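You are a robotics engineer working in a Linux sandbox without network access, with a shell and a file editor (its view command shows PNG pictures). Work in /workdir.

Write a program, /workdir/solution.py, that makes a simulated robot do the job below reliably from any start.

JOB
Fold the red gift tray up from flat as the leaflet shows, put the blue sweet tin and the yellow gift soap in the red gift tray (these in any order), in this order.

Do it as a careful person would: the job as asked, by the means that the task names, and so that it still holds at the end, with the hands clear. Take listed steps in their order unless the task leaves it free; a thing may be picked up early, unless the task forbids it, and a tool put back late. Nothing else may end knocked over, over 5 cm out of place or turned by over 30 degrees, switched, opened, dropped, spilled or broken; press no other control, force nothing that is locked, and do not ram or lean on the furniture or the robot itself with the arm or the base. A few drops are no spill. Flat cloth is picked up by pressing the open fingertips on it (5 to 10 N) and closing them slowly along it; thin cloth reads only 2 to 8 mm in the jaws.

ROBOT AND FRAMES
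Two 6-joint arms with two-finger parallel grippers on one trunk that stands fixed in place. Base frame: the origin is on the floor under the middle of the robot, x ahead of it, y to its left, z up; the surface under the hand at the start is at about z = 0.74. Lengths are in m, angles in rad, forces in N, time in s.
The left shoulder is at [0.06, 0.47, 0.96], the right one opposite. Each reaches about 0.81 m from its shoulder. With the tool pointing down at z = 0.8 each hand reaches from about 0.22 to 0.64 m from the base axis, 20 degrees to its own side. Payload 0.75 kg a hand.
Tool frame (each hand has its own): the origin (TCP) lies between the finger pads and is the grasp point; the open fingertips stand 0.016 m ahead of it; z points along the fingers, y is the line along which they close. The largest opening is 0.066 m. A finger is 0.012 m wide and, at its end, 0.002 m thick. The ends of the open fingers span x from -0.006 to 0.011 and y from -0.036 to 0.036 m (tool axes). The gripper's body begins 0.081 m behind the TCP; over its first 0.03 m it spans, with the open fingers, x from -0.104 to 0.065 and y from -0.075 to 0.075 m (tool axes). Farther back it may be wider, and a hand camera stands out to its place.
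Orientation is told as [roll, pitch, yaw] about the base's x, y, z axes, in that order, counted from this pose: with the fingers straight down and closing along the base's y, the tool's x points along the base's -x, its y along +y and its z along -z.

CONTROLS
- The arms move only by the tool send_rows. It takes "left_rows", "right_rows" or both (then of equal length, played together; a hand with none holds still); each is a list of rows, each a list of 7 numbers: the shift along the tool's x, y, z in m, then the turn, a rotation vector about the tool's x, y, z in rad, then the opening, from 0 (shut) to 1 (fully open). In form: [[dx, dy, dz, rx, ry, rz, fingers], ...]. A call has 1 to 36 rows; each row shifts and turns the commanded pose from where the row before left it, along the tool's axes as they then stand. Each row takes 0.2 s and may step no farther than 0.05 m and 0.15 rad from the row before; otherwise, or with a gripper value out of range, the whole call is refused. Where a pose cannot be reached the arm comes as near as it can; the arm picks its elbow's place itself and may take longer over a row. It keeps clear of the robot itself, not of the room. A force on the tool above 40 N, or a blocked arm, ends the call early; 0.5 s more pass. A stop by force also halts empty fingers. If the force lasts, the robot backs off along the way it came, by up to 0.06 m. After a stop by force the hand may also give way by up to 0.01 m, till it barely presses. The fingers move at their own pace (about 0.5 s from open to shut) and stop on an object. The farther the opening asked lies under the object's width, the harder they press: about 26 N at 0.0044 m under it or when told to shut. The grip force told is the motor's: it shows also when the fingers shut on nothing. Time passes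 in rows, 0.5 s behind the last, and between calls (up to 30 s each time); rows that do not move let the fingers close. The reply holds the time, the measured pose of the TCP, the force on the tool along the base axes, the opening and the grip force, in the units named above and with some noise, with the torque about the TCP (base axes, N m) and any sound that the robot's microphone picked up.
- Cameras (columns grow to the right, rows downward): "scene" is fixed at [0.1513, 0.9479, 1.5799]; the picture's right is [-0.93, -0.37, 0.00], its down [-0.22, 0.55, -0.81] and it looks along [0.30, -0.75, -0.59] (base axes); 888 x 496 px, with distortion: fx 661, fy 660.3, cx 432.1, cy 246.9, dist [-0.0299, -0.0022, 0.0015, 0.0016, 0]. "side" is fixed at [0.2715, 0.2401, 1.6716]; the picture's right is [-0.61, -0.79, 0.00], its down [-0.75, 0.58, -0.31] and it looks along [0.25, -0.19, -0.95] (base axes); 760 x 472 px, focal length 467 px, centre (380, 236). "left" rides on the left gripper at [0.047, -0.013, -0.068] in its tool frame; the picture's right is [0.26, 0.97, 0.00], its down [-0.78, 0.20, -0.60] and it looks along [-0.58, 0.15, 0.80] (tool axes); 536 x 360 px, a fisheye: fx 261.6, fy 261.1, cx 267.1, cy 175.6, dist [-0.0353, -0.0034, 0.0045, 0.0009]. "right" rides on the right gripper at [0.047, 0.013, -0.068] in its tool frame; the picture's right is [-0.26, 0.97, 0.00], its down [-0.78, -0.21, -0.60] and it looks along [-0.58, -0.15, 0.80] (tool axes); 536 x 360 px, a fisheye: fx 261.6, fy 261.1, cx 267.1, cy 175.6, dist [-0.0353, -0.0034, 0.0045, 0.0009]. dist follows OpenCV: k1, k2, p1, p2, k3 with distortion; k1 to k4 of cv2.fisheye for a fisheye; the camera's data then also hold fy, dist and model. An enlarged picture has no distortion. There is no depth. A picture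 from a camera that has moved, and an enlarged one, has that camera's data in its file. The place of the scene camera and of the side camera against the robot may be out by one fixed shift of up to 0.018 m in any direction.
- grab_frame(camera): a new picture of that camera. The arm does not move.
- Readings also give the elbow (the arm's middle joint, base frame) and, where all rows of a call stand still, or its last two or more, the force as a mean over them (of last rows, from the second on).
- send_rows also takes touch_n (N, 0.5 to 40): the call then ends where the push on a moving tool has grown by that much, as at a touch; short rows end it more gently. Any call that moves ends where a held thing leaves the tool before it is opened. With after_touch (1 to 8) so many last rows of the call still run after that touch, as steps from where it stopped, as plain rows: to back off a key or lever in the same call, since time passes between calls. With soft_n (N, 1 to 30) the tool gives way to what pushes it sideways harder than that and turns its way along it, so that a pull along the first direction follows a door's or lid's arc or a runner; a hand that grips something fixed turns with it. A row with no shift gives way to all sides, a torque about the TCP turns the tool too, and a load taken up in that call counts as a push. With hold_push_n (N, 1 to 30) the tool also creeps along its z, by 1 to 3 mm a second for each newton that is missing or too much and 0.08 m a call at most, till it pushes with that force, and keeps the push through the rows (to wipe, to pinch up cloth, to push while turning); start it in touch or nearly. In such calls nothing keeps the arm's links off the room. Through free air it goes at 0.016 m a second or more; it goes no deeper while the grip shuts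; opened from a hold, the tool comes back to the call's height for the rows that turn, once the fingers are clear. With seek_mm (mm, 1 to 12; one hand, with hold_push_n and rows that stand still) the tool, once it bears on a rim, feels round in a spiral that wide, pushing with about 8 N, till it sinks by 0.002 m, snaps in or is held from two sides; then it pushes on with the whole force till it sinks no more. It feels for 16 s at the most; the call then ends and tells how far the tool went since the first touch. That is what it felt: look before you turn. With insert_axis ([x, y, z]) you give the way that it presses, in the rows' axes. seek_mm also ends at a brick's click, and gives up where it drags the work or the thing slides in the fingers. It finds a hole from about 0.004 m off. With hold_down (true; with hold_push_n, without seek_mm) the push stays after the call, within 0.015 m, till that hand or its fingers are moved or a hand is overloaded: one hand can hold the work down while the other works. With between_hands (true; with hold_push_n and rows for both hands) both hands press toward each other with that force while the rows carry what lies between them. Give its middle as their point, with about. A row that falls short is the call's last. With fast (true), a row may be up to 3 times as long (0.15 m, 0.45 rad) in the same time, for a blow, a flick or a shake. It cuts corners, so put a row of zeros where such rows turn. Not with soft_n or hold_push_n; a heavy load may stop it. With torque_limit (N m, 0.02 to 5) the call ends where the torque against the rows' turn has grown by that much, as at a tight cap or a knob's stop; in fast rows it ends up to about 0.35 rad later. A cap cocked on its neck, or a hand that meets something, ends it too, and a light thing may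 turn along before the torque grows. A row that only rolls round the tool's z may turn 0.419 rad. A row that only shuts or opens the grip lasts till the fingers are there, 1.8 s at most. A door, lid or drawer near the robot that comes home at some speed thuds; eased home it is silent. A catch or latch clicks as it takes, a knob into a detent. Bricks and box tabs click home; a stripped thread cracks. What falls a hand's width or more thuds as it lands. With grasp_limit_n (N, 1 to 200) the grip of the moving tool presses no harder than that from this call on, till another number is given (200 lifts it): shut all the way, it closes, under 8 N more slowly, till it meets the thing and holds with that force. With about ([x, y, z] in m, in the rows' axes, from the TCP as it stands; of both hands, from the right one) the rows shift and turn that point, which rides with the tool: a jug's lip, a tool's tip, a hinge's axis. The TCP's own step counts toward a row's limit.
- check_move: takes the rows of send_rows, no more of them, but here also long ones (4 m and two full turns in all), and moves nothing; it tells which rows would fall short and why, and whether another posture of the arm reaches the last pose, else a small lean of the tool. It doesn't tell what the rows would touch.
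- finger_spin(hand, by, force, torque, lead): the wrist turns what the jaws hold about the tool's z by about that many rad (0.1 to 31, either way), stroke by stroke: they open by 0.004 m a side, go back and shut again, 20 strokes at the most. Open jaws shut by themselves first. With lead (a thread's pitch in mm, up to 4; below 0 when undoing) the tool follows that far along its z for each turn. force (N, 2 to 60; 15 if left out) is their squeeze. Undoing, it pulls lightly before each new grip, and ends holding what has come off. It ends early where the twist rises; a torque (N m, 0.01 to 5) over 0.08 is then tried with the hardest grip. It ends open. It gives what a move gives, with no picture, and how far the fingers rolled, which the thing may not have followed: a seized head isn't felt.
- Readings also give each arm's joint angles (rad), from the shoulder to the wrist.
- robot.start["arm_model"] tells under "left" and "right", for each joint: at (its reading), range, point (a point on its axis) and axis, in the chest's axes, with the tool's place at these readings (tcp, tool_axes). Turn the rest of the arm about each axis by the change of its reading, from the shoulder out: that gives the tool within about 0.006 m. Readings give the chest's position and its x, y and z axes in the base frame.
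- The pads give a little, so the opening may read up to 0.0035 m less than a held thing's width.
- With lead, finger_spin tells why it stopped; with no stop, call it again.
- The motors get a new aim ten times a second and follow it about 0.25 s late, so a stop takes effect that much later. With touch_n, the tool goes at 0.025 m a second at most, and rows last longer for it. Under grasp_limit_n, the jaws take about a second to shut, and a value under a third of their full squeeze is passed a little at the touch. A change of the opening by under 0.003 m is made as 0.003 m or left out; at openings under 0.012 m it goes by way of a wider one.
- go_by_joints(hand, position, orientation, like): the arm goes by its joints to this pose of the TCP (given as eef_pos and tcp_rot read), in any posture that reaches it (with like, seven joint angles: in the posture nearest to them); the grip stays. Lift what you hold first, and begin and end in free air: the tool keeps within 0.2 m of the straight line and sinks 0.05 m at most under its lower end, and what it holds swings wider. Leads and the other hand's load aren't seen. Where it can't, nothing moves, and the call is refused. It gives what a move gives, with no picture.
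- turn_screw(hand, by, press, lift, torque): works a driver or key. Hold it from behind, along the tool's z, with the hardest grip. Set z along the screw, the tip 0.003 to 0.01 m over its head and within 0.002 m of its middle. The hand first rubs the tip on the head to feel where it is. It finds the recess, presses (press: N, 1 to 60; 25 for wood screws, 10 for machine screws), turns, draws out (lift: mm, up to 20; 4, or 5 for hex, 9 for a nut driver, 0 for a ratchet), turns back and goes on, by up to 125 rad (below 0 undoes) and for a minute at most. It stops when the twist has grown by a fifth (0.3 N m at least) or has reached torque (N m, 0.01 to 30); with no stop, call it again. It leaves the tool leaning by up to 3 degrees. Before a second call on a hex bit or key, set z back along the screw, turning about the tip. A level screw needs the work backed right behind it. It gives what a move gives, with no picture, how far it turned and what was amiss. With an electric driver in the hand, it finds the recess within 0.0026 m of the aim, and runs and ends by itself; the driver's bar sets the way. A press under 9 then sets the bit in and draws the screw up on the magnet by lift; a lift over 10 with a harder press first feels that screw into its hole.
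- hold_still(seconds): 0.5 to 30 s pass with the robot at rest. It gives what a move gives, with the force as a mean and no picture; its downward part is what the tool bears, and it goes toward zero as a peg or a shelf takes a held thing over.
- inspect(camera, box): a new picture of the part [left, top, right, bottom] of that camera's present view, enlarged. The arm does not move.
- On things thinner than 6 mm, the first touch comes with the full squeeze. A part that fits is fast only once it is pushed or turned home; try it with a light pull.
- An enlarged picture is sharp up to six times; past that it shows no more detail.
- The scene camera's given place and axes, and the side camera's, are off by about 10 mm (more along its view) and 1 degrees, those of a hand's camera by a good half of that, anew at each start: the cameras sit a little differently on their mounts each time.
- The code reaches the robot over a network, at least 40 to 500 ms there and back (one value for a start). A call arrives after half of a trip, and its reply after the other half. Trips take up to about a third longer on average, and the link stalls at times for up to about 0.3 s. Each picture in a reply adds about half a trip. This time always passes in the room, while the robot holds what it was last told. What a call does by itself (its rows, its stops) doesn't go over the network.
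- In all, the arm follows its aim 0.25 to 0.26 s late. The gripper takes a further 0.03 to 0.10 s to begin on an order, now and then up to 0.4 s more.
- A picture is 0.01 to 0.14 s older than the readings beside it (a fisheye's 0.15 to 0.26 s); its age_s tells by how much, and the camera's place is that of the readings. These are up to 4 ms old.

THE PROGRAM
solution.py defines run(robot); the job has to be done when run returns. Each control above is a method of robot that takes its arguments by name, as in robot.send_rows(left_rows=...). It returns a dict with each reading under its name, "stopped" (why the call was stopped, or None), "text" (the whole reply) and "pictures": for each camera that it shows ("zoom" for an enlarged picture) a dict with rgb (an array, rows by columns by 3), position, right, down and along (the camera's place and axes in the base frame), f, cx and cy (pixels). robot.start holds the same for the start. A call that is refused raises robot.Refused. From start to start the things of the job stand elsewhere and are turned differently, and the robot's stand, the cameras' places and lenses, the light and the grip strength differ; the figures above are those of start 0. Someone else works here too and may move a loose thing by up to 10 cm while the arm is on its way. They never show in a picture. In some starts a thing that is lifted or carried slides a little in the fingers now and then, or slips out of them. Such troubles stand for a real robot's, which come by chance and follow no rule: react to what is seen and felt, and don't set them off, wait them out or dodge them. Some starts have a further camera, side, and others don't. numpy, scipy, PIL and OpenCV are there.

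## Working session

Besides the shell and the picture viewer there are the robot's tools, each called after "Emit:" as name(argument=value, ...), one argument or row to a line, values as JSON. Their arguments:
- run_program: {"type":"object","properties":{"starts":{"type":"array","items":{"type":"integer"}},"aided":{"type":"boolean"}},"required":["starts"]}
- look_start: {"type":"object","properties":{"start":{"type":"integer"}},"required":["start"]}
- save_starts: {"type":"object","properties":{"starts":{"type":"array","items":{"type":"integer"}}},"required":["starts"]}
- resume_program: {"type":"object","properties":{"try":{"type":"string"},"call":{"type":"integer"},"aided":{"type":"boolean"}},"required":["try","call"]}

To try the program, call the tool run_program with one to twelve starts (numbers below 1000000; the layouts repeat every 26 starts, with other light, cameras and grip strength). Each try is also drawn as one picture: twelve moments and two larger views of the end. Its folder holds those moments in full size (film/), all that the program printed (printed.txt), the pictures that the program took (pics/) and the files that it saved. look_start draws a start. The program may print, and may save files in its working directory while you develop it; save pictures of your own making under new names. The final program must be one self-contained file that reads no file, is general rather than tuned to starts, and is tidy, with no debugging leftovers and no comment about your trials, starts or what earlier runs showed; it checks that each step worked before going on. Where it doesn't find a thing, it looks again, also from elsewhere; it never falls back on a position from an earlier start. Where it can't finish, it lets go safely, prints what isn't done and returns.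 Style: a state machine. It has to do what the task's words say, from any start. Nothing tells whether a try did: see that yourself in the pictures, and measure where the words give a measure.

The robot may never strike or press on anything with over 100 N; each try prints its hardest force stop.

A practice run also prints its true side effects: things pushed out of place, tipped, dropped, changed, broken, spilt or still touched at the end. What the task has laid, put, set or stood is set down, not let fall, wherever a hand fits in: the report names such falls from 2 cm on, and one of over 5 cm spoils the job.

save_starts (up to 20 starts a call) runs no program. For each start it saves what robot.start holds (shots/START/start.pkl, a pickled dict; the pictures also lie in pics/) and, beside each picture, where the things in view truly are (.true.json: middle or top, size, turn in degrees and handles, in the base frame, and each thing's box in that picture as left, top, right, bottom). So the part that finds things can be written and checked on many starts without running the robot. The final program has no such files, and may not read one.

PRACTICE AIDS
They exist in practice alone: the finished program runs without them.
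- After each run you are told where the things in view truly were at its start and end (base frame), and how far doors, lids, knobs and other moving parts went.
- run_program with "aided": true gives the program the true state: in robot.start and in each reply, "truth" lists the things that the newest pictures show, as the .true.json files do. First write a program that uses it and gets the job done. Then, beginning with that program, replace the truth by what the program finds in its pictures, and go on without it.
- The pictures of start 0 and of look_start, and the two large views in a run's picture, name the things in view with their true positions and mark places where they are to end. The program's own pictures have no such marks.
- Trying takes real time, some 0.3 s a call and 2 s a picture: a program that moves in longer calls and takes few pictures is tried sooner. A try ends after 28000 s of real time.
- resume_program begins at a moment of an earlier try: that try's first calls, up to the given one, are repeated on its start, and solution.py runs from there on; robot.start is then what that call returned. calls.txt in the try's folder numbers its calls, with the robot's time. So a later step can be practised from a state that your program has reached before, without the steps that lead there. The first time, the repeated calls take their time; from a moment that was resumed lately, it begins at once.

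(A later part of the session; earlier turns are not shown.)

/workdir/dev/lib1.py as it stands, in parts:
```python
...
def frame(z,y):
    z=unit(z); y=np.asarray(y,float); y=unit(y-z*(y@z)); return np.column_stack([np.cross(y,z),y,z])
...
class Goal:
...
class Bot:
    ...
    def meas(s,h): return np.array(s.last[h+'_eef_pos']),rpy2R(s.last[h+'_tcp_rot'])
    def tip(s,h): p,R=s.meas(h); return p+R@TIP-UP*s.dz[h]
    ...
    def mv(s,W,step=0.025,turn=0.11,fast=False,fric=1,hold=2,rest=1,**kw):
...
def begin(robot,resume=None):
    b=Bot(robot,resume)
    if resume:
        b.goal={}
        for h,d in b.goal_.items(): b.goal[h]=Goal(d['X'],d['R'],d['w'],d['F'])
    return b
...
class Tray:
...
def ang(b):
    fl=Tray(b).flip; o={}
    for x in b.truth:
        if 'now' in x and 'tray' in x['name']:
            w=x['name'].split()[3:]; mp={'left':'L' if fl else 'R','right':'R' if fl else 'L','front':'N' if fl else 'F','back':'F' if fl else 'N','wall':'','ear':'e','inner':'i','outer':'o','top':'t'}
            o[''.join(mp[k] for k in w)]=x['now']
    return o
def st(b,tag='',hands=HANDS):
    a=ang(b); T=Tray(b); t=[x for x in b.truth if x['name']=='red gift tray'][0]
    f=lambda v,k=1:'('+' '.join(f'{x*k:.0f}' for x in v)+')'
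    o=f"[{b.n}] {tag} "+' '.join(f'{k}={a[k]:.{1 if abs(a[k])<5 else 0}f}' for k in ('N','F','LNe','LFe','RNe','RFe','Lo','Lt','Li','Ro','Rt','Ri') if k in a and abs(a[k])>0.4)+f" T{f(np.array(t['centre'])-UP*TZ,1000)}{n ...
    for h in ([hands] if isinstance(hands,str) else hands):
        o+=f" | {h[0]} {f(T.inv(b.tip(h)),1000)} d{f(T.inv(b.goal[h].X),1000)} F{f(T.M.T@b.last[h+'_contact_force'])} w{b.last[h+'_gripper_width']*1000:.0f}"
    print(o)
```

```bash
cd /workdir; ls; ls dev; ls runs | tail -5; wc -l dev/*.py
```

```text
dev
pics
runs
shots
solution.py
start0
coll.py
e1.py
e10.py
e2.py
e3.py
e3a.py
e4.py
e5.py
e6.py
e7.py
e8.py
e9.py
fitk.py
fitk2.py
grid.py
lib0.py
lib1.py
mont.py
ortho.py
prim.py
t1.py
t2.py
t3.py
020_start4
021_start4
022_start4
023_start4
024_start4
   12 dev/coll.py
   21 dev/e1.py
   11 dev/e10.py
   15 dev/e2.py
   23 dev/e3.py
    8 dev/e3a.py
   17 dev/e4.py
   26 dev/e5.py
   28 dev/e6.py
   13 dev/e7.py
   18 dev/e8.py
   18 dev/e9.py
   15 dev/fitk.py
   11 dev/fitk2.py
    9 dev/grid.py
  190 dev/lib0.py
  159 dev/lib1.py
   10 dev/mont.py
   16 dev/ortho.py
   49 dev/prim.py
   10 dev/t1.py
   11 dev/t2.py
   27 dev/t3.py
  717 total
```

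```bash
cd /workdir/dev; cat lib1.py coll.py prim.py e10.py
```

```text
import numpy as np, cv2, pickle, builtins
from PIL import Image
np.set_printoptions(precision=4, suppress=True, linewidth=200)
_log=open('log.txt','w') if __name__!='lib1' else None
def print(*a,**k): builtins.print(*a,**k,file=_log,flush=True)
from scipy.spatial.transform import Rotation as Rot
STD=('time_s','left_eef','right_eef','left_tcp','right_tcp','left_contact','right_contact','left_torque','right_torque','left_gripper','right_gripper','left_joint ','right_joint ','left_elbow','right_elbow','left joints allow','right joints allow','chest ','left_mean','right_mean','stops so far')
def extra(r): return [l for l in r['text'].split('\n') if not l.startswith(STD)]
R0=np.diag([-1.,1.,-1.]); UP=np.array([0,0,1.]); TIP=np.array([0.0025,0,0.016]); TZ=0.74; OPEN=0.066
HANDS=('left','right'); OTHER={'left':'right','right':'left'}; SIDE={'left':1,'right':-1}
def rpy2R(r): return Rot.from_euler('xyz',r).as_matrix()@R0
def R2rpy(R): return Rot.from_matrix(R@R0).as_euler('xyz')
def rv(v): return cv2.Rodrigues(np.asarray(v,float))[0]
def logR(R): return Rot.from_matrix(R).as_rotvec()
def unit(v): v=np.asarray(v,float); return v/np.linalg.norm(v)
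def frame(z,y):
    z=unit(z); y=np.asarray(y,float); y=unit(y-z*(y@z)); return np.column_stack([np.cross(y,z),y,z])
class Kin:
    def __init__(s,start,h):
        m=start['arm_model'][h]; k=[0,1,3,4,5,6]; s.k=k
        s.at=np.array(m['at'])[k]; s.rng=np.array(m['range'])[k]; c=np.array(start['chest position'])
        s.pt=np.array(m['point'])[k]+c; s.ax=np.array([unit(a) for a in np.array(m['axis'])[k]])
        s.p=np.array(m['tcp'])+c; U,_,V=np.linalg.svd(np.array(m['tool_axes']).T); s.R=U@V
    def fk(s,q,full=False):
        R=np.eye(3); t=np.zeros(3); P=[];A=[]
        for i in range(6):
            P.append(R@s.pt[i]+t); A.append(R@s.ax[i])
            Ri=rv(s.ax[i]*(q[i]-s.at[i])); t=R@(s.pt[i]-Ri@s.pt[i])+t; R=R@Ri
        p=R@s.p+t; R=R@s.R
        return (p,R,np.array(P),np.array(A)) if full else (p,R)
    def jac(s,q):
        p,R,P,A=s.fk(q,True); return np.vstack([np.cross(A,p-P).T,A.T])
    def ik(s,p,R,q=None,it=60):
        q=s.at.copy() if q is None else np.array(q,float)
        for _ in range(it):
            p0,Rc,P,A=s.fk(q,True); e=np.r_[p-p0,0.3*cv2.Rodrigues(R@Rc.T)[0].ravel()]
            if np.linalg.norm(e)<1e-4: break
            J=np.vstack([np.cross(A,p0-P).T,0.3*A.T]); dq=J.T@np.linalg.solve(J@J.T+1e-4*np.eye(6),e)
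            q=np.clip(q+dq*min(1,0.4/np.abs(dq).max()),s.rng[:,0],s.rng[:,1])
        return q,np.linalg.norm(e)
def proj(P,X):
    d=np.atleast_2d(X)-P['position']; c=np.stack([d@P['right'],d@P['down'],d@P['along']],-1); x=c[:,0]/c[:,2]; y=c[:,1]/c[:,2]
    m=P.get('model')
    if m=='fisheye':
        r=np.hypot(c[:,0],c[:,1]); th=np.arctan2(r,c[:,2]); k=P['dist']; t=th*(1+k[0]*th**2+k[1]*th**4+k[2]*th**6+k[3]*th**8); x=c[:,0]/r*t; y=c[:,1]/r*t
    elif m=='radial':
        k1,k2,p1,p2,k3=P['dist']; r2=x*x+y*y; f=1+k1*r2+k2*r2**2+k3*r2**3; x,y=x*f+2*p1*x*y+p2*(r2+2*x*x),y*f+p1*(r2+2*y*y)+2*p2*x*y
    return np.stack([P['cx']+P['f']*x,P['cy']+P.get('fy',P['f'])*y],-1)
KJ=np.array([100,200,300,40,60,20.]); DEAD=np.array([3,17,8,5,5,4])*1e-3; BIAS=np.array([-1,-7,0,-3,-1,0])*1e-3
class Goal:
    def __init__(s,X,R,w=0,F=(0,0,0),finger=0):
        s.R=R; s.w=w; s.F=np.array(F,float); s.X=np.array(X,float)-finger*R[:,1]*w/2
    def but(s,d=(0,0,0),**k):
        g=Goal(s.X+d,s.R,s.w,s.F); g.__dict__.update({a:(np.array(v,float) if a in 'XF' else v) for a,v in k.items()}); return g
class Bot:
    def __init__(s,robot,resume=None):
        s.r=robot; s.start=robot.start; s.n=0; s.S={}
        if resume:
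            d='/workdir/runs/'+resume[0]; s.start=pickle.load(open(d+'/start.pkl','rb'))
            s.S={k:v for k,v in pickle.load(open(d+'/states.pkl','rb')).items() if k<=resume[1]}
        pickle.dump(s.start,open('start.pkl','wb'))
        s.K={h:Kin(s.start,h) for h in HANDS}
        if resume: s.__dict__.update(pickle.loads(s.S[max(s.S)])); s.n=resume[1]; return
        s.last=robot.start; s.truth=s.last.get('truth'); s.cmd={}; s.goal={}; s.qd={}; s.qn={}; s.play={}; s.dz={'left':0,'right':0}
        for h in HANDS: s.sync(h,s.last[h+'_gripper_width'])
    def sync(s,h,w=None):
        p,R=s.meas(h); s.cmd[h]=(p,R); s.goal[h]=Goal(s.tip(h),R,s.goal[h].w if w is None else min(w,OPEN)); s.qd[h]=s.K[h].ik(p,R,s.q(h))[0]; s.qn[h]=s.qd[h]; s.play[h]=np.zeros(6)
    def meas(s,h): return np.array(s.last[h+'_eef_pos']),rpy2R(s.last[h+'_tcp_rot'])
    def tip(s,h): p,R=s.meas(h); return p+R@TIP-UP*s.dz[h]
    def q(s,h): return np.array(s.last[h+'_joint angles'])[[0,1,3,4,5,6]]
    def call(s,name,**kw):
        r=getattr(s.r,name)(**kw); s.n+=1
        if r.get('truth'):
            t={x['name']:x for x in s.truth}; t.update({x['name']:x for x in r['truth']}); s.truth=list(t.values())
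        if 'left_eef_pos' in r:
            s.last=r
            if extra(r): print('   EXTRA',extra(r))
        return r
    def keep(s):
        s.S[s.n]=pickle.dumps({k:(getattr(s,k) if k!='last' else {a:v for a,v in s.last.items() if a!='pictures'}) for k in ('cmd','qd','qn','play','last','truth','dz')}|{'goal_':{h:vars(g) for h,g in s.goal.items()}}); pickle.dump(s.S,open('states.pkl','wb'))
    def anchor(s,h,X=None,**k):
        g=s.goal[h]=s.goal[h].but(X=s.tip(h) if X is None else X,**k); s.qd[h]=s.K[h].ik(g.X+UP*s.dz[h]-g.R@TIP,g.R,s.qd[h])[0]; return g
    def wait(s,t): s.call('hold_still',seconds=t); s.keep()
    def mv(s,W,step=0.025,turn=0.11,fast=False,fric=1,hold=2,rest=1,**kw):
        W={h:(w if isinstance(w,list) else [w]) for h,w in W.items()}
        ns=np.ones(len(next(iter(W.values()))),int)
        for h,w in W.items():
            for k,(a,g) in enumerate(zip([s.goal[h]]+w,w)):
                ns[k]=max(ns[k],np.ceil(max(np.linalg.norm(g.X-a.X)/step,np.linalg.norm(logR(a.R.T@g.R))/turn,np.linalg.norm(g.F-a.F)/(20 if fast else 6))-1e-6))
        C={}; QQ={h:[] for h in W}
        for h,w in W.items():
            C[h]=[]
            for a,g,n in zip([s.goal[h]]+w,w,ns):
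                wv=logR(a.R.T@g.R)
                for t in np.arange(1,n+1)/n:
                    R=a.R@rv(wv*t); X=a.X+(g.X-a.X)*t+UP*s.dz[h]; F=a.F+(g.F-a.F)*t
                    q,e=s.K[h].ik(X-R@TIP,R,s.qd[h])
                    if e>1e-3: raise RuntimeError(f'IK FAIL {h} {X} {q} {e}')
                    qn=q+s.K[h].jac(q).T@np.r_[F,np.cross(R@TIP,F)]/KJ+BIAS
                    play=np.clip((q-s.qd[h])/0.0015,-1,1); s.qd[h]=q; QQ[h].append(q)
                    C[h].append((*s.K[h].fk(qn+DEAD*play*fric),a.w+(g.w-a.w)*t))
            C[h]+=[C[h][-1]]*hold+[(*s.K[h].fk(qn),g.w)]*rest
            s.goal[h]=w[-1]
        cl=min(clearance(s.K,{h:QQ[h][i] if h in W else s.qd[h] for h in HANDS},{h:C[h][i][2] if h in W else s.goal[h].w for h in HANDS}) for i in list(range(0,sum(ns),3))+[-1])
        if cl<0.015: print(f'   CLOSE {cl*1000:.0f}')
        rows={h:[] for h in W}; k=3 if fast else 1
        for i in range(sum(ns)+hold+rest):
            n=int(max(np.ceil(max(np.linalg.norm(C[h][i][0]-s.cmd[h][0])/0.049,np.linalg.norm(logR(s.cmd[h][1].T@C[h][i][1]))/0.149)/k+1e-9) for h in W))
            for h in W:
                p,R=s.cmd[h]; p1,R1,w=C[h][i]; r=logR(R.T@R1)/n
                for _ in range(n): rows[h].append([float(x) for x in (*(R.T@(p1-p)/n),*r,min(1,max(0,w/OPEN)))]); R=R@rv(r)
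                s.cmd[h]=(p1,R1)
        if fast: kw['fast']=True
        for i in range(0,len(next(iter(rows.values()))),36):
            r=s.call('send_rows',**{h+'_rows':v[i:i+36] for h,v in rows.items()},**kw)
            if r['stopped'] or 'short' in r['text']:
                for h in HANDS: s.sync(h)
                break
        s.keep(); return r
def begin(robot,resume=None):
    b=Bot(robot,resume)
    if resume:
        b.goal={}
        for h,d in b.goal_.items(): b.goal[h]=Goal(d['X'],d['R'],d['w'],d['F'])
    return b
def zoom(b,cam,X,half,name=None):
    P=b.start['pictures'][cam]; u,v=proj(P,X)[0]; w=half*P['f']/np.linalg.norm(X-P['position']); H,W=P['rgb'].shape[:2]; h=w*H/W
    u=np.clip(u,w,W-w); v=np.clip(v,h,H-h)
    Z=b.call('inspect',camera=cam,box=[int(u-w),int(v-h),int(u+w),int(v+h)])['pictures']['zoom']; b.keep()
    if name: pickle.dump((Z,{k:v for k,v in b.last.items() if k!='pictures'},b.truth),open(name+'.pkl','wb'))
    return Z
def snap(b,cam,name=None):
    Z=b.call('grab_frame',camera=cam)['pictures'][cam]; b.keep()
    if name: pickle.dump((Z,{k:v for k,v in b.last.items() if k!='pictures'},b.truth),open(name+'.pkl','wb'))
    return Z
class Tray:
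    def __init__(s,b=None,c=None,u=None):
        if b is not None:
            t=[x for x in b.truth if x['name']=='red gift tray'][0]; c=t['centre']; a=np.radians(t['yaw']); u=np.array([np.cos(a),np.sin(a),0])
            s.flip=u[1]<0
            if s.flip: u=-u
        s.c=np.array([*c[:2],TZ]); s.u=np.array(u,float); s.v=np.array([u[1],-u[0],0]); s.M=np.column_stack([s.u,s.v,UP])
    def P(s,u,v,w): return s.c+s.M@np.array([u,v,w])
    def D(s,u,v,w): return unit(s.M@np.array([u,v,w]))
    def inv(s,X): return s.M.T@(X-s.c)
def ang(b):
    fl=Tray(b).flip; o={}
    for x in b.truth:
        if 'now' in x and 'tray' in x['name']:
            w=x['name'].split()[3:]; mp={'left':'L' if fl else 'R','right':'R' if fl else 'L','front':'N' if fl else 'F','back':'F' if fl else 'N','wall':'','ear':'e','inner':'i','outer':'o','top':'t'}
            o[''.join(mp[k] for k in w)]=x['now']
    return o
def st(b,tag='',hands=HANDS):
    a=ang(b); T=Tray(b); t=[x for x in b.truth if x['name']=='red gift tray'][0]
    f=lambda v,k=1:'('+' '.join(f'{x*k:.0f}' for x in v)+')'
    o=f"[{b.n}] {tag} "+' '.join(f'{k}={a[k]:.{1 if abs(a[k])<5 else 0}f}' for k in ('N','F','LNe','LFe','RNe','RFe','Lo','Lt','Li','Ro','Rt','Ri') if k in a and abs(a[k])>0.4)+f" T{f(np.array(t['centre'])-UP*TZ,1000)}{np.degrees(np.arctan2(-T.u[0],T.u[1])):.0f}/{t['tilt']}"
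    for h in ([hands] if isinstance(hands,str) else hands):
        o+=f" | {h[0]} {f(T.inv(b.tip(h)),1000)} d{f(T.inv(b.goal[h].X),1000)} F{f(T.M.T@b.last[h+'_contact_force'])} w{b.last[h+'_gripper_width']*1000:.0f}"
    print(o)
from scipy.spatial import cKDTree
def _box(x,y,z,d=0.008):
    g=np.meshgrid(*[np.linspace(a,c,int(np.ceil((c-a)/d))+1) for a,c in (x,y,z)],indexing='ij'); P=np.stack([a.ravel() for a in g],1)
    return P[np.any([np.isclose(P[:,i],e) for i,r in enumerate((x,y,z)) for e in r],0)]
_BODY=np.vstack([_box((-0.022,0.022),(-0.075,0.075),(-0.10,-0.072)),_box((0.03,0.065),(-0.03,0.03),(-0.10,-0.06)),_box((-0.104,-0.02),(-0.028,0.028),(-0.14,-0.085)),_box((-0.035,0.035),(-0.04,0.04),(-0.22,-0.10))])
_FING=np.array([(0.0025+sx*(0.006+0.29*min(d,0.065)),y,0.016-d) for d in np.linspace(0,0.088,15) for sx in (-1,0,1) for y in (0.087*d,0.002+min(0.47*d,0.03))])
def hand_pts(K,q,w):
    p,R,P,A=K.fk(q,True); f=_FING+[0,w/2,0]
    return np.vstack([f,f*[1,-1,1],_BODY])@R.T+p, P[2]+np.linspace(0,1,12)[:,None]*(P[4]-P[2])
def clearance(K,q,w):
    (a,fa),(c,fc)=[hand_pts(K[h],q[h],w[h]) for h in HANDS]; ta=cKDTree(a); tc=cKDTree(c)
    return min(ta.query(c)[0].min(),ta.query(fc)[0].min()-0.045,tc.query(fa)[0].min()-0.045)
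def pinR(T,h,lean=0.7): return frame(T.D(-SIDE[h]*lean,0,-1),T.D(0,SIDE[h],0))
def pinU(T,h,lean=0.6): return frame(T.D(-SIDE[h]*lean,0,-1),T.u)
def hop(b,h,z=0.1): g=b.goal[h]; return Goal(g.X+UP*max(0,TZ+z-g.X[2]),g.R,g.w)
def press(b,P,N):
    """P: hand -> (point, R). come down and press"""
    b.mv({h:[hop(b,h),Goal(X+UP*0.1,R),Goal(X+UP*0.02,R)] for h,(X,R) in P.items()})
    b.mv({h:Goal(X,R,F=-UP*6) for h,(X,R) in P.items()},step=0.005)
    for h,(X,R) in P.items(): b.dz[h]+=b.tip(h)[2]-X[2]; b.anchor(h)
    b.mv({h:b.goal[h].but(F=-UP*N) for h in P})
def rise(b,hands,z=0.1):
    b.mv({h:[b.goal[h].but(F=(0,0,0)),b.goal[h].but(UP*(TZ+z-b.goal[h].X[2]),F=(0,0,0))] for h in hands})

def drag(b,c,N=6):
    T=Tray(b); press(b,{h:(T.P(SIDE[h]*0.08,0,0.002),pinU(T,h,0.55)) for h in HANDS},N)
    a=np.arctan2(-T.u[0],T.u[1]); W={h:[] for h in HANDS}; at={h:T.inv(b.tip(h))*[1,1,0]+UP*0.002 for h in HANDS}
    for t in np.linspace(0,1,6)[1:]:
        T1=Tray(c=T.c[:2]+(np.array(c)-T.c[:2])*t,u=[-np.sin(a*(1-t)),np.cos(a*(1-t)),0])
        for h in HANDS: X=T1.P(*at[h]); W[h].append(Goal(X,pinU(T1,h,0.55),F=-UP*N+0.4*N*unit(X-T.P(*at[h]))))
    b.mv(W,step=0.012); st(b,'dragged')
    for k in range(3):
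        e={h:(W[h][-1].X-b.tip(h))*[1,1,0] for h in HANDS}
        if max(np.linalg.norm(x) for x in e.values())<0.004: break
        b.mv({h:b.goal[h].but(e[h]) for h in HANDS},step=0.005); st(b,'dragged')
    for h in HANDS: b.anchor(h)
    rise(b,HANDS); st(b,'up')
def park(b,h): b.mv({h:[hop(b,h),Goal([0.36,SIDE[h]*0.33,0.92],R0,0)]})

def pinch(b,h,E,o,y,key,top=0.7,Fd=22,grip=3,push=6,hold=5):
    """E: point on the free edge; o: outward; y: tool y direction (+-o)"""
    out=np.sign(y@o); Rl=lambda a:frame(-o*np.sin(a)-UP*np.cos(a),y)
    fz=lambda k:b.tip(h)+k*out*b.meas(h)[1][:,1]*b.last[h+'_gripper_width']/2
    def show(tag): st(b,f'{tag} zo={1000*(fz(1)[2]-TZ):.1f} zi={1000*(fz(-1)[2]-TZ):.1f} g={b.last[h+"_gripper_force"]} tq={np.cross(o,UP)@b.last[h+"_torque"]:.2f}',h)
    A=E+o*0.010
    b.mv({h:[hop(b,h,0.07),Goal(A+UP*0.07,Rl(0.14),OPEN,finger=out),Goal(A+UP*0.02,Rl(0.14),OPEN,finger=out)]})
    b.mv({h:Goal(A,Rl(0.14),OPEN,-UP*8,out)},step=0.005); show('out')
    b.dz[h]+=fz(1)[2]-A[2]; b.anchor(h)
    b.mv({h:[Goal(A,Rl(0.14),OPEN,-UP*4,out),Goal(E-o*0.002,Rl(0.14),OPEN,-UP*4-o*3,out)]},step=0.004); show('slid')
    g=b.anchor(h); X=fz(1); X[2]=TZ
    b.mv({h:[g.but(F=-UP*Fd),g.but(F=-UP*Fd-o*push)]}); show('load')
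    def at(a):
        G=Goal(X,Rl(a),OPEN,-UP*Fd-o*push,out) if a>0.024 else Goal(X-o*OPEN+UP*0.0016,Rl(a),OPEN,-UP*Fd-o*push,-out)
        G.w=0.05; return G
    b.goal[h]=b.goal[h].but(w=0.05)
    for aa in (0.1,0.05,0.0,-0.05,-0.1):
        b.mv({h:at(aa)},turn=0.01,grasp_limit_n=grip,hold=0,rest=0); show(f'rot{aa:.2f}')
    for aa in (-0.2,-0.35,-top):
        b.mv({h:at(aa)},turn=0.03); show(f'rot{aa:.2f}')
    b.wait(hold); show('held')
    g=b.anchor(h); b.mv({h:[g.but(w=OPEN,F=-UP*Fd),g.but(w=OPEN,F=(0,0,0)),g.but(UP*0.05,w=OPEN,F=(0,0,0))]},grasp_limit_n=200); show('off')
def run(robot):
    b=begin(robot); h='left'
    drag(b,(0.44,0.02)); park(b,'right')
    for k in range(2):
        T=Tray(b); pinch(b,h,T.P(0.085,-0.123,0),-T.v,T.v,'N',top=0.55)
        if ang(b)['N']>10: break
    drag(b,(0.365,0.02)); park(b,'right')
    for k in range(2):
        T=Tray(b); pinch(b,h,T.P(0.08,0.123,0),T.v,T.v,'F')
        if ang(b)['F']>10: break
    b.wait(10); st(b)
```

View /workdir/start0/pics/000_scene.png

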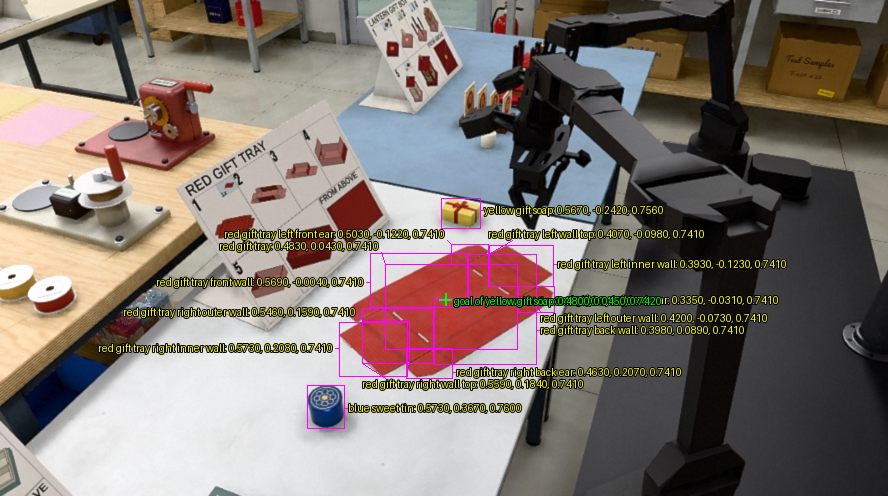

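```bash
cd /workdir; cat runs/024_start4/log.txt; ls runs/024_start4 runs/024_start4/film; ls pics; cat shots/4/pics/000_scene.true.json | head -c 5000
```

```text
[4] dragged  T(443 16 1)2/0 | l (85 2 2) d(83 2 2) F(-3 3 10) w0 | r (-76 -8 2) d(-76 -7 2) F(-3 -1 5) w0
[5] up  T(442 16 1)2/0 | l (86 3 96) d(85 3 100) F(-1 1 -2) w0 | r (-77 -7 97) d(-76 -7 100) F(0 2 -1) w0
[8] out zo=-4.5 zi=4.4 g=0.0 tq=0.34  T(442 16 1)2/0 | l (88 -101 -0) d(85 -100 5) F(-5 2 5) w66
[9] slid zo=-0.0 zi=9.8 g=0.2 tq=0.31  T(450 16 1)-1/0 | l (83 -94 5) d(80 -101 5) F(-4 4 3) w66
[10] load zo=-0.4 zi=8.9 g=0.0 tq=0.78  T(451 16 1)-1/0 | l (84 -94 4) d(83 -95 5) F(-5 -6 19) w66
[11] rot0.10 zo=-0.5 zi=5.8 g=2.4 tq=0.64  T(452 16 1)-2/0 | l (82 -97 3) d(81 -97 3) F(4 -14 25) w61
[12] rot0.05 zo=-0.1 zi=3.1 g=2.3 tq=0.62  T(452 16 1)-2/0 | l (81 -97 1) d(81 -97 2) F(4 -15 25) w61
[13] rot0.00 zo=0.2 zi=0.5 g=3.4 tq=0.53  T(452 16 1)-2/0 | l (80 -96 0) d(81 -97 2) F(3 -14 24) w61
[14] rot-0.05 zo=1.9 zi=-0.3 g=3.5 tq=-0.81 N=1.4 T(454 16 1)-2/0 | l (82 -95 1) d(81 -99 3) F(3 -14 21) w60
[15] rot-0.10 zo=4.8 zi=0.3 g=3.2 tq=-0.78 N=4.0 T(454 16 1)-2/0 | l (81 -95 3) d(81 -98 5) F(3 -14 21) w60
[16] rot-0.20 zo=9.7 zi=1.4 g=0.1 tq=-0.40 N=0.5 T(456 19 1)-2/0 | l (79 -90 6) d(78 -100 8) F(-6 -2 15) w51
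[17] rot-0.35 zo=17.6 zi=2.5 g=0.0 tq=-0.51 N=0.5 T(456 19 1)-2/0 | l (78 -88 10) d(78 -99 13) F(-6 -4 18) w50
[18] rot-0.55 zo=27.6 zi=4.0 g=0.0 tq=-0.17 N=0.5 T(456 20 1)-2/0 | l (77 -85 16) d(78 -96 19) F(-8 -1 21) w49
[19] held zo=27.5 zi=4.1 g=0.2 tq=-0.27 N=0.5 T(456 20 1)-2/0 | l (77 -85 16) d(78 -96 19) F(-8 -2 22) w49
[20] off zo=81.4 zi=46.9 g=0.0 tq=-0.04 N=0.5 T(462 19 1)-3/0 | l (77 -94 64) d(76 -92 66) F(-1 -1 -2) w66
[22] out zo=-0.1 zi=9.0 g=0.1 tq=0.12 N=0.5 T(462 19 1)-3/0 | l (89 -101 4) d(85 -100 5) F(5 -4 8) w66
[23] slid zo=0.2 zi=9.7 g=0.0 tq=0.27 N=0.5 T(469 18 1)-6/0 | l (85 -93 5) d(81 -100 5) F(-5 5 1) w66
[24] load zo=-0.3 zi=9.1 g=0.1 tq=0.88 N=0.5 T(470 18 1)-6/0 | l (86 -93 4) d(85 -94 5) F(-7 -2 20) w66
[25] rot0.10 zo=-0.6 zi=5.2 g=2.8 tq=0.65 N=0.5 T(470 18 1)-6/0 | l (85 -96 2) d(85 -94 3) F(3 -18 26) w59
[26] rot0.05 zo=-0.4 zi=2.5 g=3.5 tq=0.57 N=0.5 T(471 18 1)-6/0 | l (84 -96 1) d(85 -95 2) F(3 -16 24) w59
[27] rot0.00 zo=-0.2 zi=-0.1 g=3.4 tq=0.49 N=0.5 T(471 18 1)-6/0 | l (84 -96 -0) d(85 -95 2) F(3 -15 24) w59
[28] rot-0.05 zo=2.2 zi=-0.1 g=3.8 tq=-0.48 N=2.3 T(473 18 1)-7/0 | l (83 -96 1) d(83 -98 3) F(-1 -10 24) w57
[29] rot-0.10 zo=5.1 zi=0.3 g=3.7 tq=-0.80 N=5 T(473 19 1)-7/0 | l (81 -96 3) d(82 -98 5) F(3 -17 22) w57
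[30] rot-0.20 zo=11.1 zi=0.9 g=3.1 tq=-0.35 N=11 T(474 19 1)-7/0 | l (81 -96 6) d(82 -99 8) F(-7 -3 21) w57
[31] rot-0.35 zo=17.9 zi=2.3 g=0.2 tq=-0.34  T(475 19 1)-7/0 | l (80 -91 10) d(82 -98 13) F(-8 -3 20) w50
[32] rot-0.55 zo=27.7 zi=3.7 g=0.1 tq=-0.08  T(475 20 1)-7/0 | l (79 -88 16) d(81 -95 19) F(-11 3 20) w50
[33] held zo=27.8 zi=3.8 g=0.0 tq=-0.25  T(475 20 1)-7/0 | l (79 -88 16) d(81 -95 19) F(-5 -5 21) w50
[34] off zo=76.0 zi=41.2 g=0.0 tq=0.08  T(481 20 1)-7/0 | l (80 -96 59) d(78 -94 66) F(-6 11 -2) w66
[38] dragged  T(374 19 1)-3/0 | l (81 -21 1) d(82 -14 2) F(1 -2 1) w0 | r (-80 -7 2) d(-79 -5 2) F(-0 2 2) w0
[39] dragged  T(374 19 1)-3/0 | l (80 -19 1) d(82 -8 2) F(2 -4 3) w0 | r (-79 -8 2) d(-78 -3 2) F(-3 -2 6) w0
[40] dragged  T(374 20 1)-4/0 | l (80 -15 1) d(82 -4 2) F(3 -6 8) w0 | r (-80 -7 2) d(-79 1 2) F(-6 -4 8) w0
[41] up  T(374 20 1)-4/0 | l (83 -15 99) d(80 -15 100) F(1 -3 -3) w0 | r (-81 -7 99) d(-80 -7 100) F(3 4 -1) w0
[44] out zo=-6.1 zi=4.0 g=0.0 tq=0.18  T(374 20 1)-4/0 | l (84 97 -1) d(80 100 5) F(13 -17 4) w66
[45] slid zo=0.2 zi=9.4 g=0.1 tq=0.09  T(374 20 1)-4/0 | l (82 89 5) d(80 88 5) F(-4 10 5) w66
[46] load zo=-0.4 zi=8.4 g=0.3 tq=0.77  T(374 20 1)-4/0 | l (82 89 4) d(82 89 5) F(-12 23 21) w66
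[47] rot0.10 zo=-0.5 zi=5.4 g=4.9 tq=0.49  T(374 20 1)-4/0 | l (82 89 2) d(82 88 3) F(-11 23 15) w65
[48] rot0.05 zo=-0.4 zi=3.2 g=3.3 tq=-0.60  T(371 21 1)-3/0 | l (81 89 1) d(80 93 2) F(-9 19 20) w63
[49] rot0.00 zo=1.7 zi=2.6 g=3.5 tq=-0.77 F=3.2 T(370 21 1)-4/0 | l (83 87 2) d(81 92 2) F(-7 18 20) w63
[50] rot-0.05 zo=4.2 zi=2.3 g=3.5 tq=-0.78 F=6 T(369 21 1)-4/0 | l (83 88 3) d(81 93 3) F(-8 18 21) w63
[51] rot-0.10 zo=7.2 zi=2.2 g=2.3 tq=-0.78 F=10 T(369 21 1)-4/0 | l (84 87 5) d(81 93 5) F(-7 18 20) w63
[52] rot-0.20 zo=9.5 zi=1.3 g=0.0 tq=-0.59  T(368 21 1)-4/0 | l (85 82 5) d(81 94 8) F(6 -1 30) w50
[53] rot-0.35 zo=15.7 zi=0.5 g=0.1 tq=-0.46  T(368 21 1)-4/0 | l (87 80 8) d(81 92 13) F(7 -1 26) w49
[54] rot-0.70 zo=27.8 zi=-2.1 g=0.0 tq=-0.24  T(369 17 1)-4/0 | l (94 75 13) d(85 85 23) F(12 -4 25) w48
[55] held zo=27.8 zi=-2.1 g=0.1 tq=-0.21  T(369 17 1)-4/0 | l (93 75 13) d(85 85 23) F(11 -4 26) w48
[56] off zo=81.6 zi=39.2 g=0.1 tq=0.10  T(367 17 1)-4/0 | l (93 77 60) d(94 77 63) F(-5 3 -3) w66
[58] out zo=0.2 zi=9.5 g=0.1 tq=0.29  T(367 17 1)-4/0 | l (82 99 5) d(80 100 5) F(12 -18 8) w65
[59] slid zo=0.2 zi=9.3 g=0.0 tq=0.33  T(367 17 1)-4/0 | l (81 88 5) d(80 88 5) F(3 -2 2) w66
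[60] load zo=-0.7 zi=8.1 g=0.3 tq=0.94  T(367 17 1)-4/0 | l (81 88 4) d(81 88 5) F(-2 10 22) w66
[61] rot0.10 zo=-0.6 zi=5.5 g=5.1 tq=0.48  T(367 17 1)-4/0 | l (82 88 2) d(81 88 3) F(-12 22 16) w64
[62] rot0.05 zo=-1.0 zi=2.9 g=2.2 tq=-0.37  T(363 17 1)-4/0 | l (83 87 1) d(81 92 2) F(-10 18 17) w64
[63] rot0.00 zo=1.5 zi=2.6 g=4.0 tq=-0.82 F=3.2 T(362 17 1)-4/0 | l (83 88 2) d(82 93 2) F(-7 18 21) w63
[64] rot-0.05 zo=4.5 zi=2.5 g=2.4 tq=-0.80 F=7 T(361 17 1)-4/0 | l (83 88 3) d(82 94 3) F(-7 17 21) w63
[65] rot-0.10 zo=7.0 zi=2.2 g=2.3 tq=-0.78 F=10 T(361 18 1)-4/0 | l (83 88 5) d(81 94 5) F(-7 16 19) w63
[66] rot-0.20 zo=9.1 zi=1.1 g=0.1 tq=-0.72  T(361 18 1)-4/0 | l (84 80 5) d(81 93 8) F(1 3 31) w50
[67] rot-0.35 zo=15.1 zi=0.1 g=0.0 tq=-0.75  T(361 17 1)-4/0 | l (87 79 8) d(82 92 13) F(5 0 27) w49
[68] rot-0.70 zo=27.4 zi=-2.3 g=0.0 tq=-0.22  T(361 12 1)-4/0 | l (94 75 13) d(87 86 23) F(8 -2 23) w48
[69] held zo=27.4 zi=-2.4 g=0.1 tq=-0.22  T(361 12 1)-4/0 | l (94 75 13) d(87 86 23) F(9 -2 23) w48
[70] off zo=83.9 zi=41.4 g=0.1 tq=0.08  T(360 13 1)-4/0 | l (94 77 63) d(93 76 63) F(-5 4 -3) w66
[71]   T(360 13 1)-4/0 | l (94 76 63) d(93 76 63) F(-2 1 -1) w66 | r (-342 23 182) d(-342 24 180) F(-0 -0 -0) w0
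runs/024_start4:
calls.txt
film
film.png
log.txt
pics
printed.txt
solution.py
start.pkl
states.pkl

runs/024_start4/film:
00_0s.png
01_12s.png
02_34s.png
03_48s.png
04_60s.png
05_73s.png
06_97s.png
07_111s.png
08_125s.png
09_142s.png
10_173s.png
11_187s.png
a.png
g1.png
g2.png
g3.png
g4.png
g5.png
m0.png
m1.png
m2.png
{"time_s": 0.0, "things": [{"name": "red gift tray", "centre": [0.444, -0.026, 0.741], "size": [0.211, 0.142, 0.002], "yaw": -85.0, "tilt": 0, "foot_top_z": [0.74, 0.742], "box": [331, 223, 497, 347]}, {"name": "blue sweet tin", "centre": [0.352, 0.346, 0.76], "size": [0.054, 0.054, 0.04], "yaw": 5.0, "tilt": 0, "foot_top_z": [0.74, 0.78], "box": [256, 139, 291, 175]}, {"name": "red gift tray inside", "top": [0.448, -0.025, 0.742], "size": [0.172, 0.116], "yaw": -85.0}, {"name": "yellow gift soap", "centre": [0.5, -0.3, 0.756], "size": [0.075, 0.05, 0.032], "yaw": 172.0, "tilt": 0, "foot_top_z": [0.74, 0.772], "box": [516, 369, 599, 436]}, {"name": "red gift tray left inner wall", "centre": [0.427, 0.162, 0.741], "handles": [[0.425, 0.18, 0.741]], "moves": "turns", "axis": [1.0, 0.09, 0.0], "pivot": [0.429, 0.136, 0.741], "now": 0.0, "shut_open": [90.0, 0.0], "box": [307, 191, 398, 232]}, {"name": "red gift tray left wall top", "centre": [0.429, 0.134, 0.741], "moves": "turns", "axis": [1.0, 0.09, 0.0], "pivot": [0.43, 0.132, 0.741], "now": 0.0, "shut_open": [90.0, 0.0], "box": [317, 206, 399, 234]}, {"name": "red gift tray left outer wall", "centre": [0.432, 0.106, 0.741], "moves": "turns", "axis": [1.0, 0.09, 0.0], "pivot": [0.434, 0.08, 0.741], "now": 0.0, "shut_open": [90.0, 0.0], "box": [316, 207, 417, 254]}, {"name": "red gift tray left front ear", "centre": [0.336, 0.1, 0.741], "handles": [[0.338, 0.128, 0.741]], "moves": "turns", "axis": [1.0, 0.09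, 0.0], "pivot": [0.337, 0.068, 0.741], "now": 0.0, "shut_open": [90.0, 0.0], "box": [290, 231, 331, 265]}, {"name": "red gift tray left back ear", "centre": [0.527, 0.118, 0.741], "handles": [[0.52, 0.145, 0.741]], "moves": "turns", "axis": [1.0, 0.09, 0.0], "pivot": [0.532, 0.086, 0.741], "now": 0.0, "shut_open": [90.0, 0.0], "box": [399, 197, 446, 223]}, {"name": "red gift tray right front ear", "centre": [0.361, -0.169, 0.741], "handles": [[0.368, -0.196, 0.741]], "moves": "turns", "axis": [-1.0, -0.09, 0.0], "pivot": [0.357, -0.137, 0.741], "now": 0.0, "shut_open": [90.0, 0.0], "box": [363, 346, 425, 394]}, {"name": "red gift tray front wall", "centre": [0.347, -0.034, 0.741], "moves": "turns", "axis": [-0.09, 1.0, 0.0], "pivot": [0.373, -0.032, 0.741], "now": 0.0, "shut_open": [90.0, 0.0], "box": [298, 254, 400, 362]}, {"name": "red gift tray right outer wall", "centre": [0.456, -0.157, 0.741], "moves": "turns", "axis": [-1.0, -0.09, 0.0], "pivot": [0.454, -0.131, 0.741], "now": 0.0, "shut_open": [90.0, 0.0], "box": [401, 306, 521, 375]}, {"name": "red gift tray right wall top", "centre": [0.459, -0.185, 0.741], "moves": "turns", "axis": [-1.0, -0.09, 0.0], "pivot": [0.459, -0.183, 0.741], "now": 0.0, "shut_open": [90.0, 0.0], "box": [425, 331, 520, 376]}, {"name": "red gift tray right inner wall", "centre": [0.462, -0.213, 0.741], "handles": [[0.463, -0.231, 0.741]], "moves": "turns", "axis": [-1.0, -0.09, 0.0], "pivot": [0.459, -0.187, 0.741], "now": 0.0, "shut_open": [90.0, 0.0], "box": [426, 333, 544, 405]}, {"name": "red gift tray back wall", "centre": [0.541, -0.017, 0.741], "moves": "turns", "axis": [0.09, -1.0, 0.0], "pivot": [0.515, -0.019, 0.741], "now": 0.0, "shut_open": [90.0, 0.0], "box": [418, 214, 527, 305]}, {"name": "red gift tray right back ear",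 "centre": [0.552, -0.151, 0.741], "handles": [[0.55, -0.179, 0.741]], "moves": "turns", "axis": [-1.0, -0.09, 0.0], "pivot": [0.551, -0.119, 0.741], "now": 0.0, "shut_open": [90.0, 0.0], "box": [497, 291, 548, 335]}]}
```

```bash
cd /workdir; cat runs/024_start4/printed.txt | head -20; sed -n 1,16p runs/024_start4/calls.txt | cut -c1-150
cd dev; cat > e11.py <<'E'
def run(robot):
    b=begin(robot,('024_start4',51)); h='left'
    T=Tray(b); o=T.v; g=b.goal[h]; y=T.v; out=1
    fz=lambda k:b.tip(h)+k*out*b.meas(h)[1][:,1]*b.last[h+'_gripper_width']/2
    def show(tag): st(b,f'{tag} zo={1000*(fz(1)[2]-TZ):.1f} zi={1000*(fz(-1)[2]-TZ):.1f} g={b.last[h+"_gripper_force"]} tq={np.cross(o,UP)@b.last[h+"_torque"]:.2f}',h)
    Rl=lambda a:frame(-o*np.sin(a)-UP*np.cos(a),y)
    Xi=g.X-g.R[:,1]*OPEN/2
    for aa in np.arange(-0.15,-0.71,-0.05):
        G=Goal(Xi,Rl(aa),OPEN,g.F,-out); G.w=0.05
        b.mv({h:G},turn=0.01,hold=0,rest=0); show(f'rot{aa:.2f}')
        if ang(b)['F']<5: break
E
cat lib1.py coll.py prim.py e11.py > ../solution.py
```

```text
1 4.3 s send_rows
2 6.3 s send_rows
3 7.7 s send_rows
4 9.9 s send_rows
5 12.4 s send_rows
6 16.2 s send_rows
7 21.1 s send_rows
8 23.1 s send_rows
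9 25.1 s send_rows
10 27.3 s send_rows
11 28.7 s send_rows
12 30.3 s send_rows
13 31.9 s send_rows
14 34.1 s send_rows
15 35.7 s send_rows
16 37.7 s send_rows
```

Emit:
resume_program(
  try="024_start4",
  call=51,
  aided=true,
)

```text
start 4: the program ran to its end; ended at 130 s after 2 calls; force stops 0; side effects: gift tray is still touched; picture: runs/025_start4/film.png
truly, at the start (base frame, m): red gift tray middle [0.444, -0.026, 0.741], turned -85.0 degrees; blue sweet tin middle [0.352, 0.346, 0.76], turned 5.0 degrees; red gift tray inside top [0.448, -0.025, 0.742], turned -85.0 degrees; yellow gift soap middle [0.5, -0.3, 0.756], turned 172.0 degrees; red gift tray left inner wall middle [0.427, 0.162, 0.741], turned to 0.0 degrees (shut 90.0, open 0.0); red gift tray left wall top middle [0.429, 0.134, 0.741], turned to 0.0 degrees (shut 90.0, open 0.0); red gift tray left outer wall middle [0.432, 0.106, 0.741], turned to 0.0 degrees (shut 90.0, open 0.0); red gift tray left front ear middle [0.336, 0.1, 0.741], turned to 0.0 degrees (shut 90.0, open 0.0); red gift tray left back ear middle [0.527, 0.118, 0.741], turned to 0.0 degrees (shut 90.0, open 0.0); red gift tray right front ear middle [0.361, -0.169, 0.741], turned to 0.0 degrees (shut 90.0, open 0.0); red gift tray front wall middle [0.347, -0.034, 0.741], turned to 0.0 degrees (shut 90.0, open 0.0); red gift tray right outer wall middle [0.456, -0.157, 0.741], turned to 0.0 degrees (shut 90.0, open 0.0); red gift tray right wall top middle [0.459, -0.185, 0.741], turned to 0.0 degrees (shut 90.0, open 0.0); red gift tray right inner wall middle [0.462, -0.213, 0.741], turned to 0.0 degrees (shut 90.0, open 0.0); red gift tray back wall middle [0.541, -0.017, 0.741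], turned to 0.0 degrees (shut 90.0, open 0.0); red gift tray right back ear middle [0.552, -0.151, 0.741], turned to 0.0 degrees (shut 90.0, open 0.0)
truly, at the end (base frame, m): red gift tray middle [0.368, 0.021, 0.741], turned -94.0 degrees; blue sweet tin middle [0.352, 0.346, 0.76], turned 5.0 degrees; red gift tray inside top [0.372, 0.021, 0.742], turned -94.0 degrees; yellow gift soap middle [0.5, -0.3, 0.756], turned 172.0 degrees; red gift tray left back ear middle [0.473, 0.149, 0.741], turned to 0.0 degrees (shut 90.0, open 0.0); red gift tray back wall middle [0.465, 0.014, 0.741], turned to 0.2 degrees (shut 90.0, open 0.0); red gift tray left outer wall middle [0.378, 0.153, 0.741], turned to 0.0 degrees (shut 90.0, open 0.0); red gift tray left wall top middle [0.38, 0.181, 0.741], turned to -0.0 degrees (shut 90.0, open 0.0); red gift tray left inner wall middle [0.382, 0.209, 0.741], turned to -0.0 degrees (shut 90.0, open 0.0); red gift tray left front ear middle [0.283, 0.163, 0.741], turned to 0.1 degrees (shut 90.0, open 0.0); red gift tray front wall middle [0.271, 0.028, 0.741], turned to 0.1 degrees (shut 90.0, open 0.0); red gift tray right back ear middle [0.454, -0.12, 0.741], turned to 0.0 degrees (shut 90.0, open 0.0); red gift tray right outer wall middle [0.359, -0.11, 0.741], turned to 0.1 degrees (shut 90.0, open 0.0); red gift tray right wall top middle [0.357, -0.139, 0.741], turned to 0.0 degrees (shut 90.0, open 0.0); red gift tray right inner wall middle [0.355, -0.167, 0.741], turned to 0.0 degrees (shut 90.0, open 0.0); red gift tray right front ear middle [0.263, -0.107, 0.741], turned to 0.1 degrees (shut 90.0, open 0.0)
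truly, parts that move: red gift tray left inner wall turns from 90 (shut) to 0 (open) degrees: 0 at the start, 0 to 0 on the way, -0 at the end; red gift tray left wall top turns from 90 (shut) to 0 (open) degrees: 0 at the start, 0 to 0 on the way, -0 at the end; red gift tray left outer wall turns from 90 (shut) to 0 (open) degrees: 0 at the start, 0 to 0.1 on the way, 0 at the end; red gift tray left front ear turns from 90 (shut) to 0 (open) degrees: 0 at the start, 0 to 0.1 on the way, 0.1 at the end; red gift tray left back ear turns from 90 (shut) to 0 (open) degrees: 0 at the start, 0 to 0.1 on the way, 0 at the end; red gift tray right front ear turns from 90 (shut) to 0 (open) degrees: 0 at the start, 0 to 0.1 on the way, 0.1 at the end; red gift tray front wall turns from 90 (shut) to 0 (open) degrees: 0 at the start, 0 to 11.2 on the way, 0.1 at the end; red gift tray right outer wall turns from 90 (shut) to 0 (open) degrees: 0 at the start, 0 to 0.2 on the way, 0.1 at the end
```

```bash
cd /workdir; cat $(ls -d runs/* | tail -1)/log.txt
```

```text
[52] rot-0.15 zo=9.7 zi=1.9 g=1.4 tq=-0.81 F=13 T(368 21 1)-4/0 | l (85 88 6) d(81 94 7) F(-7 16 19) w63
[53] rot-0.20 zo=9.7 zi=1.3 g=0.2 tq=-0.65  T(368 21 1)-4/0 | l (85 81 6) d(81 94 8) F(-1 7 24) w50
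```

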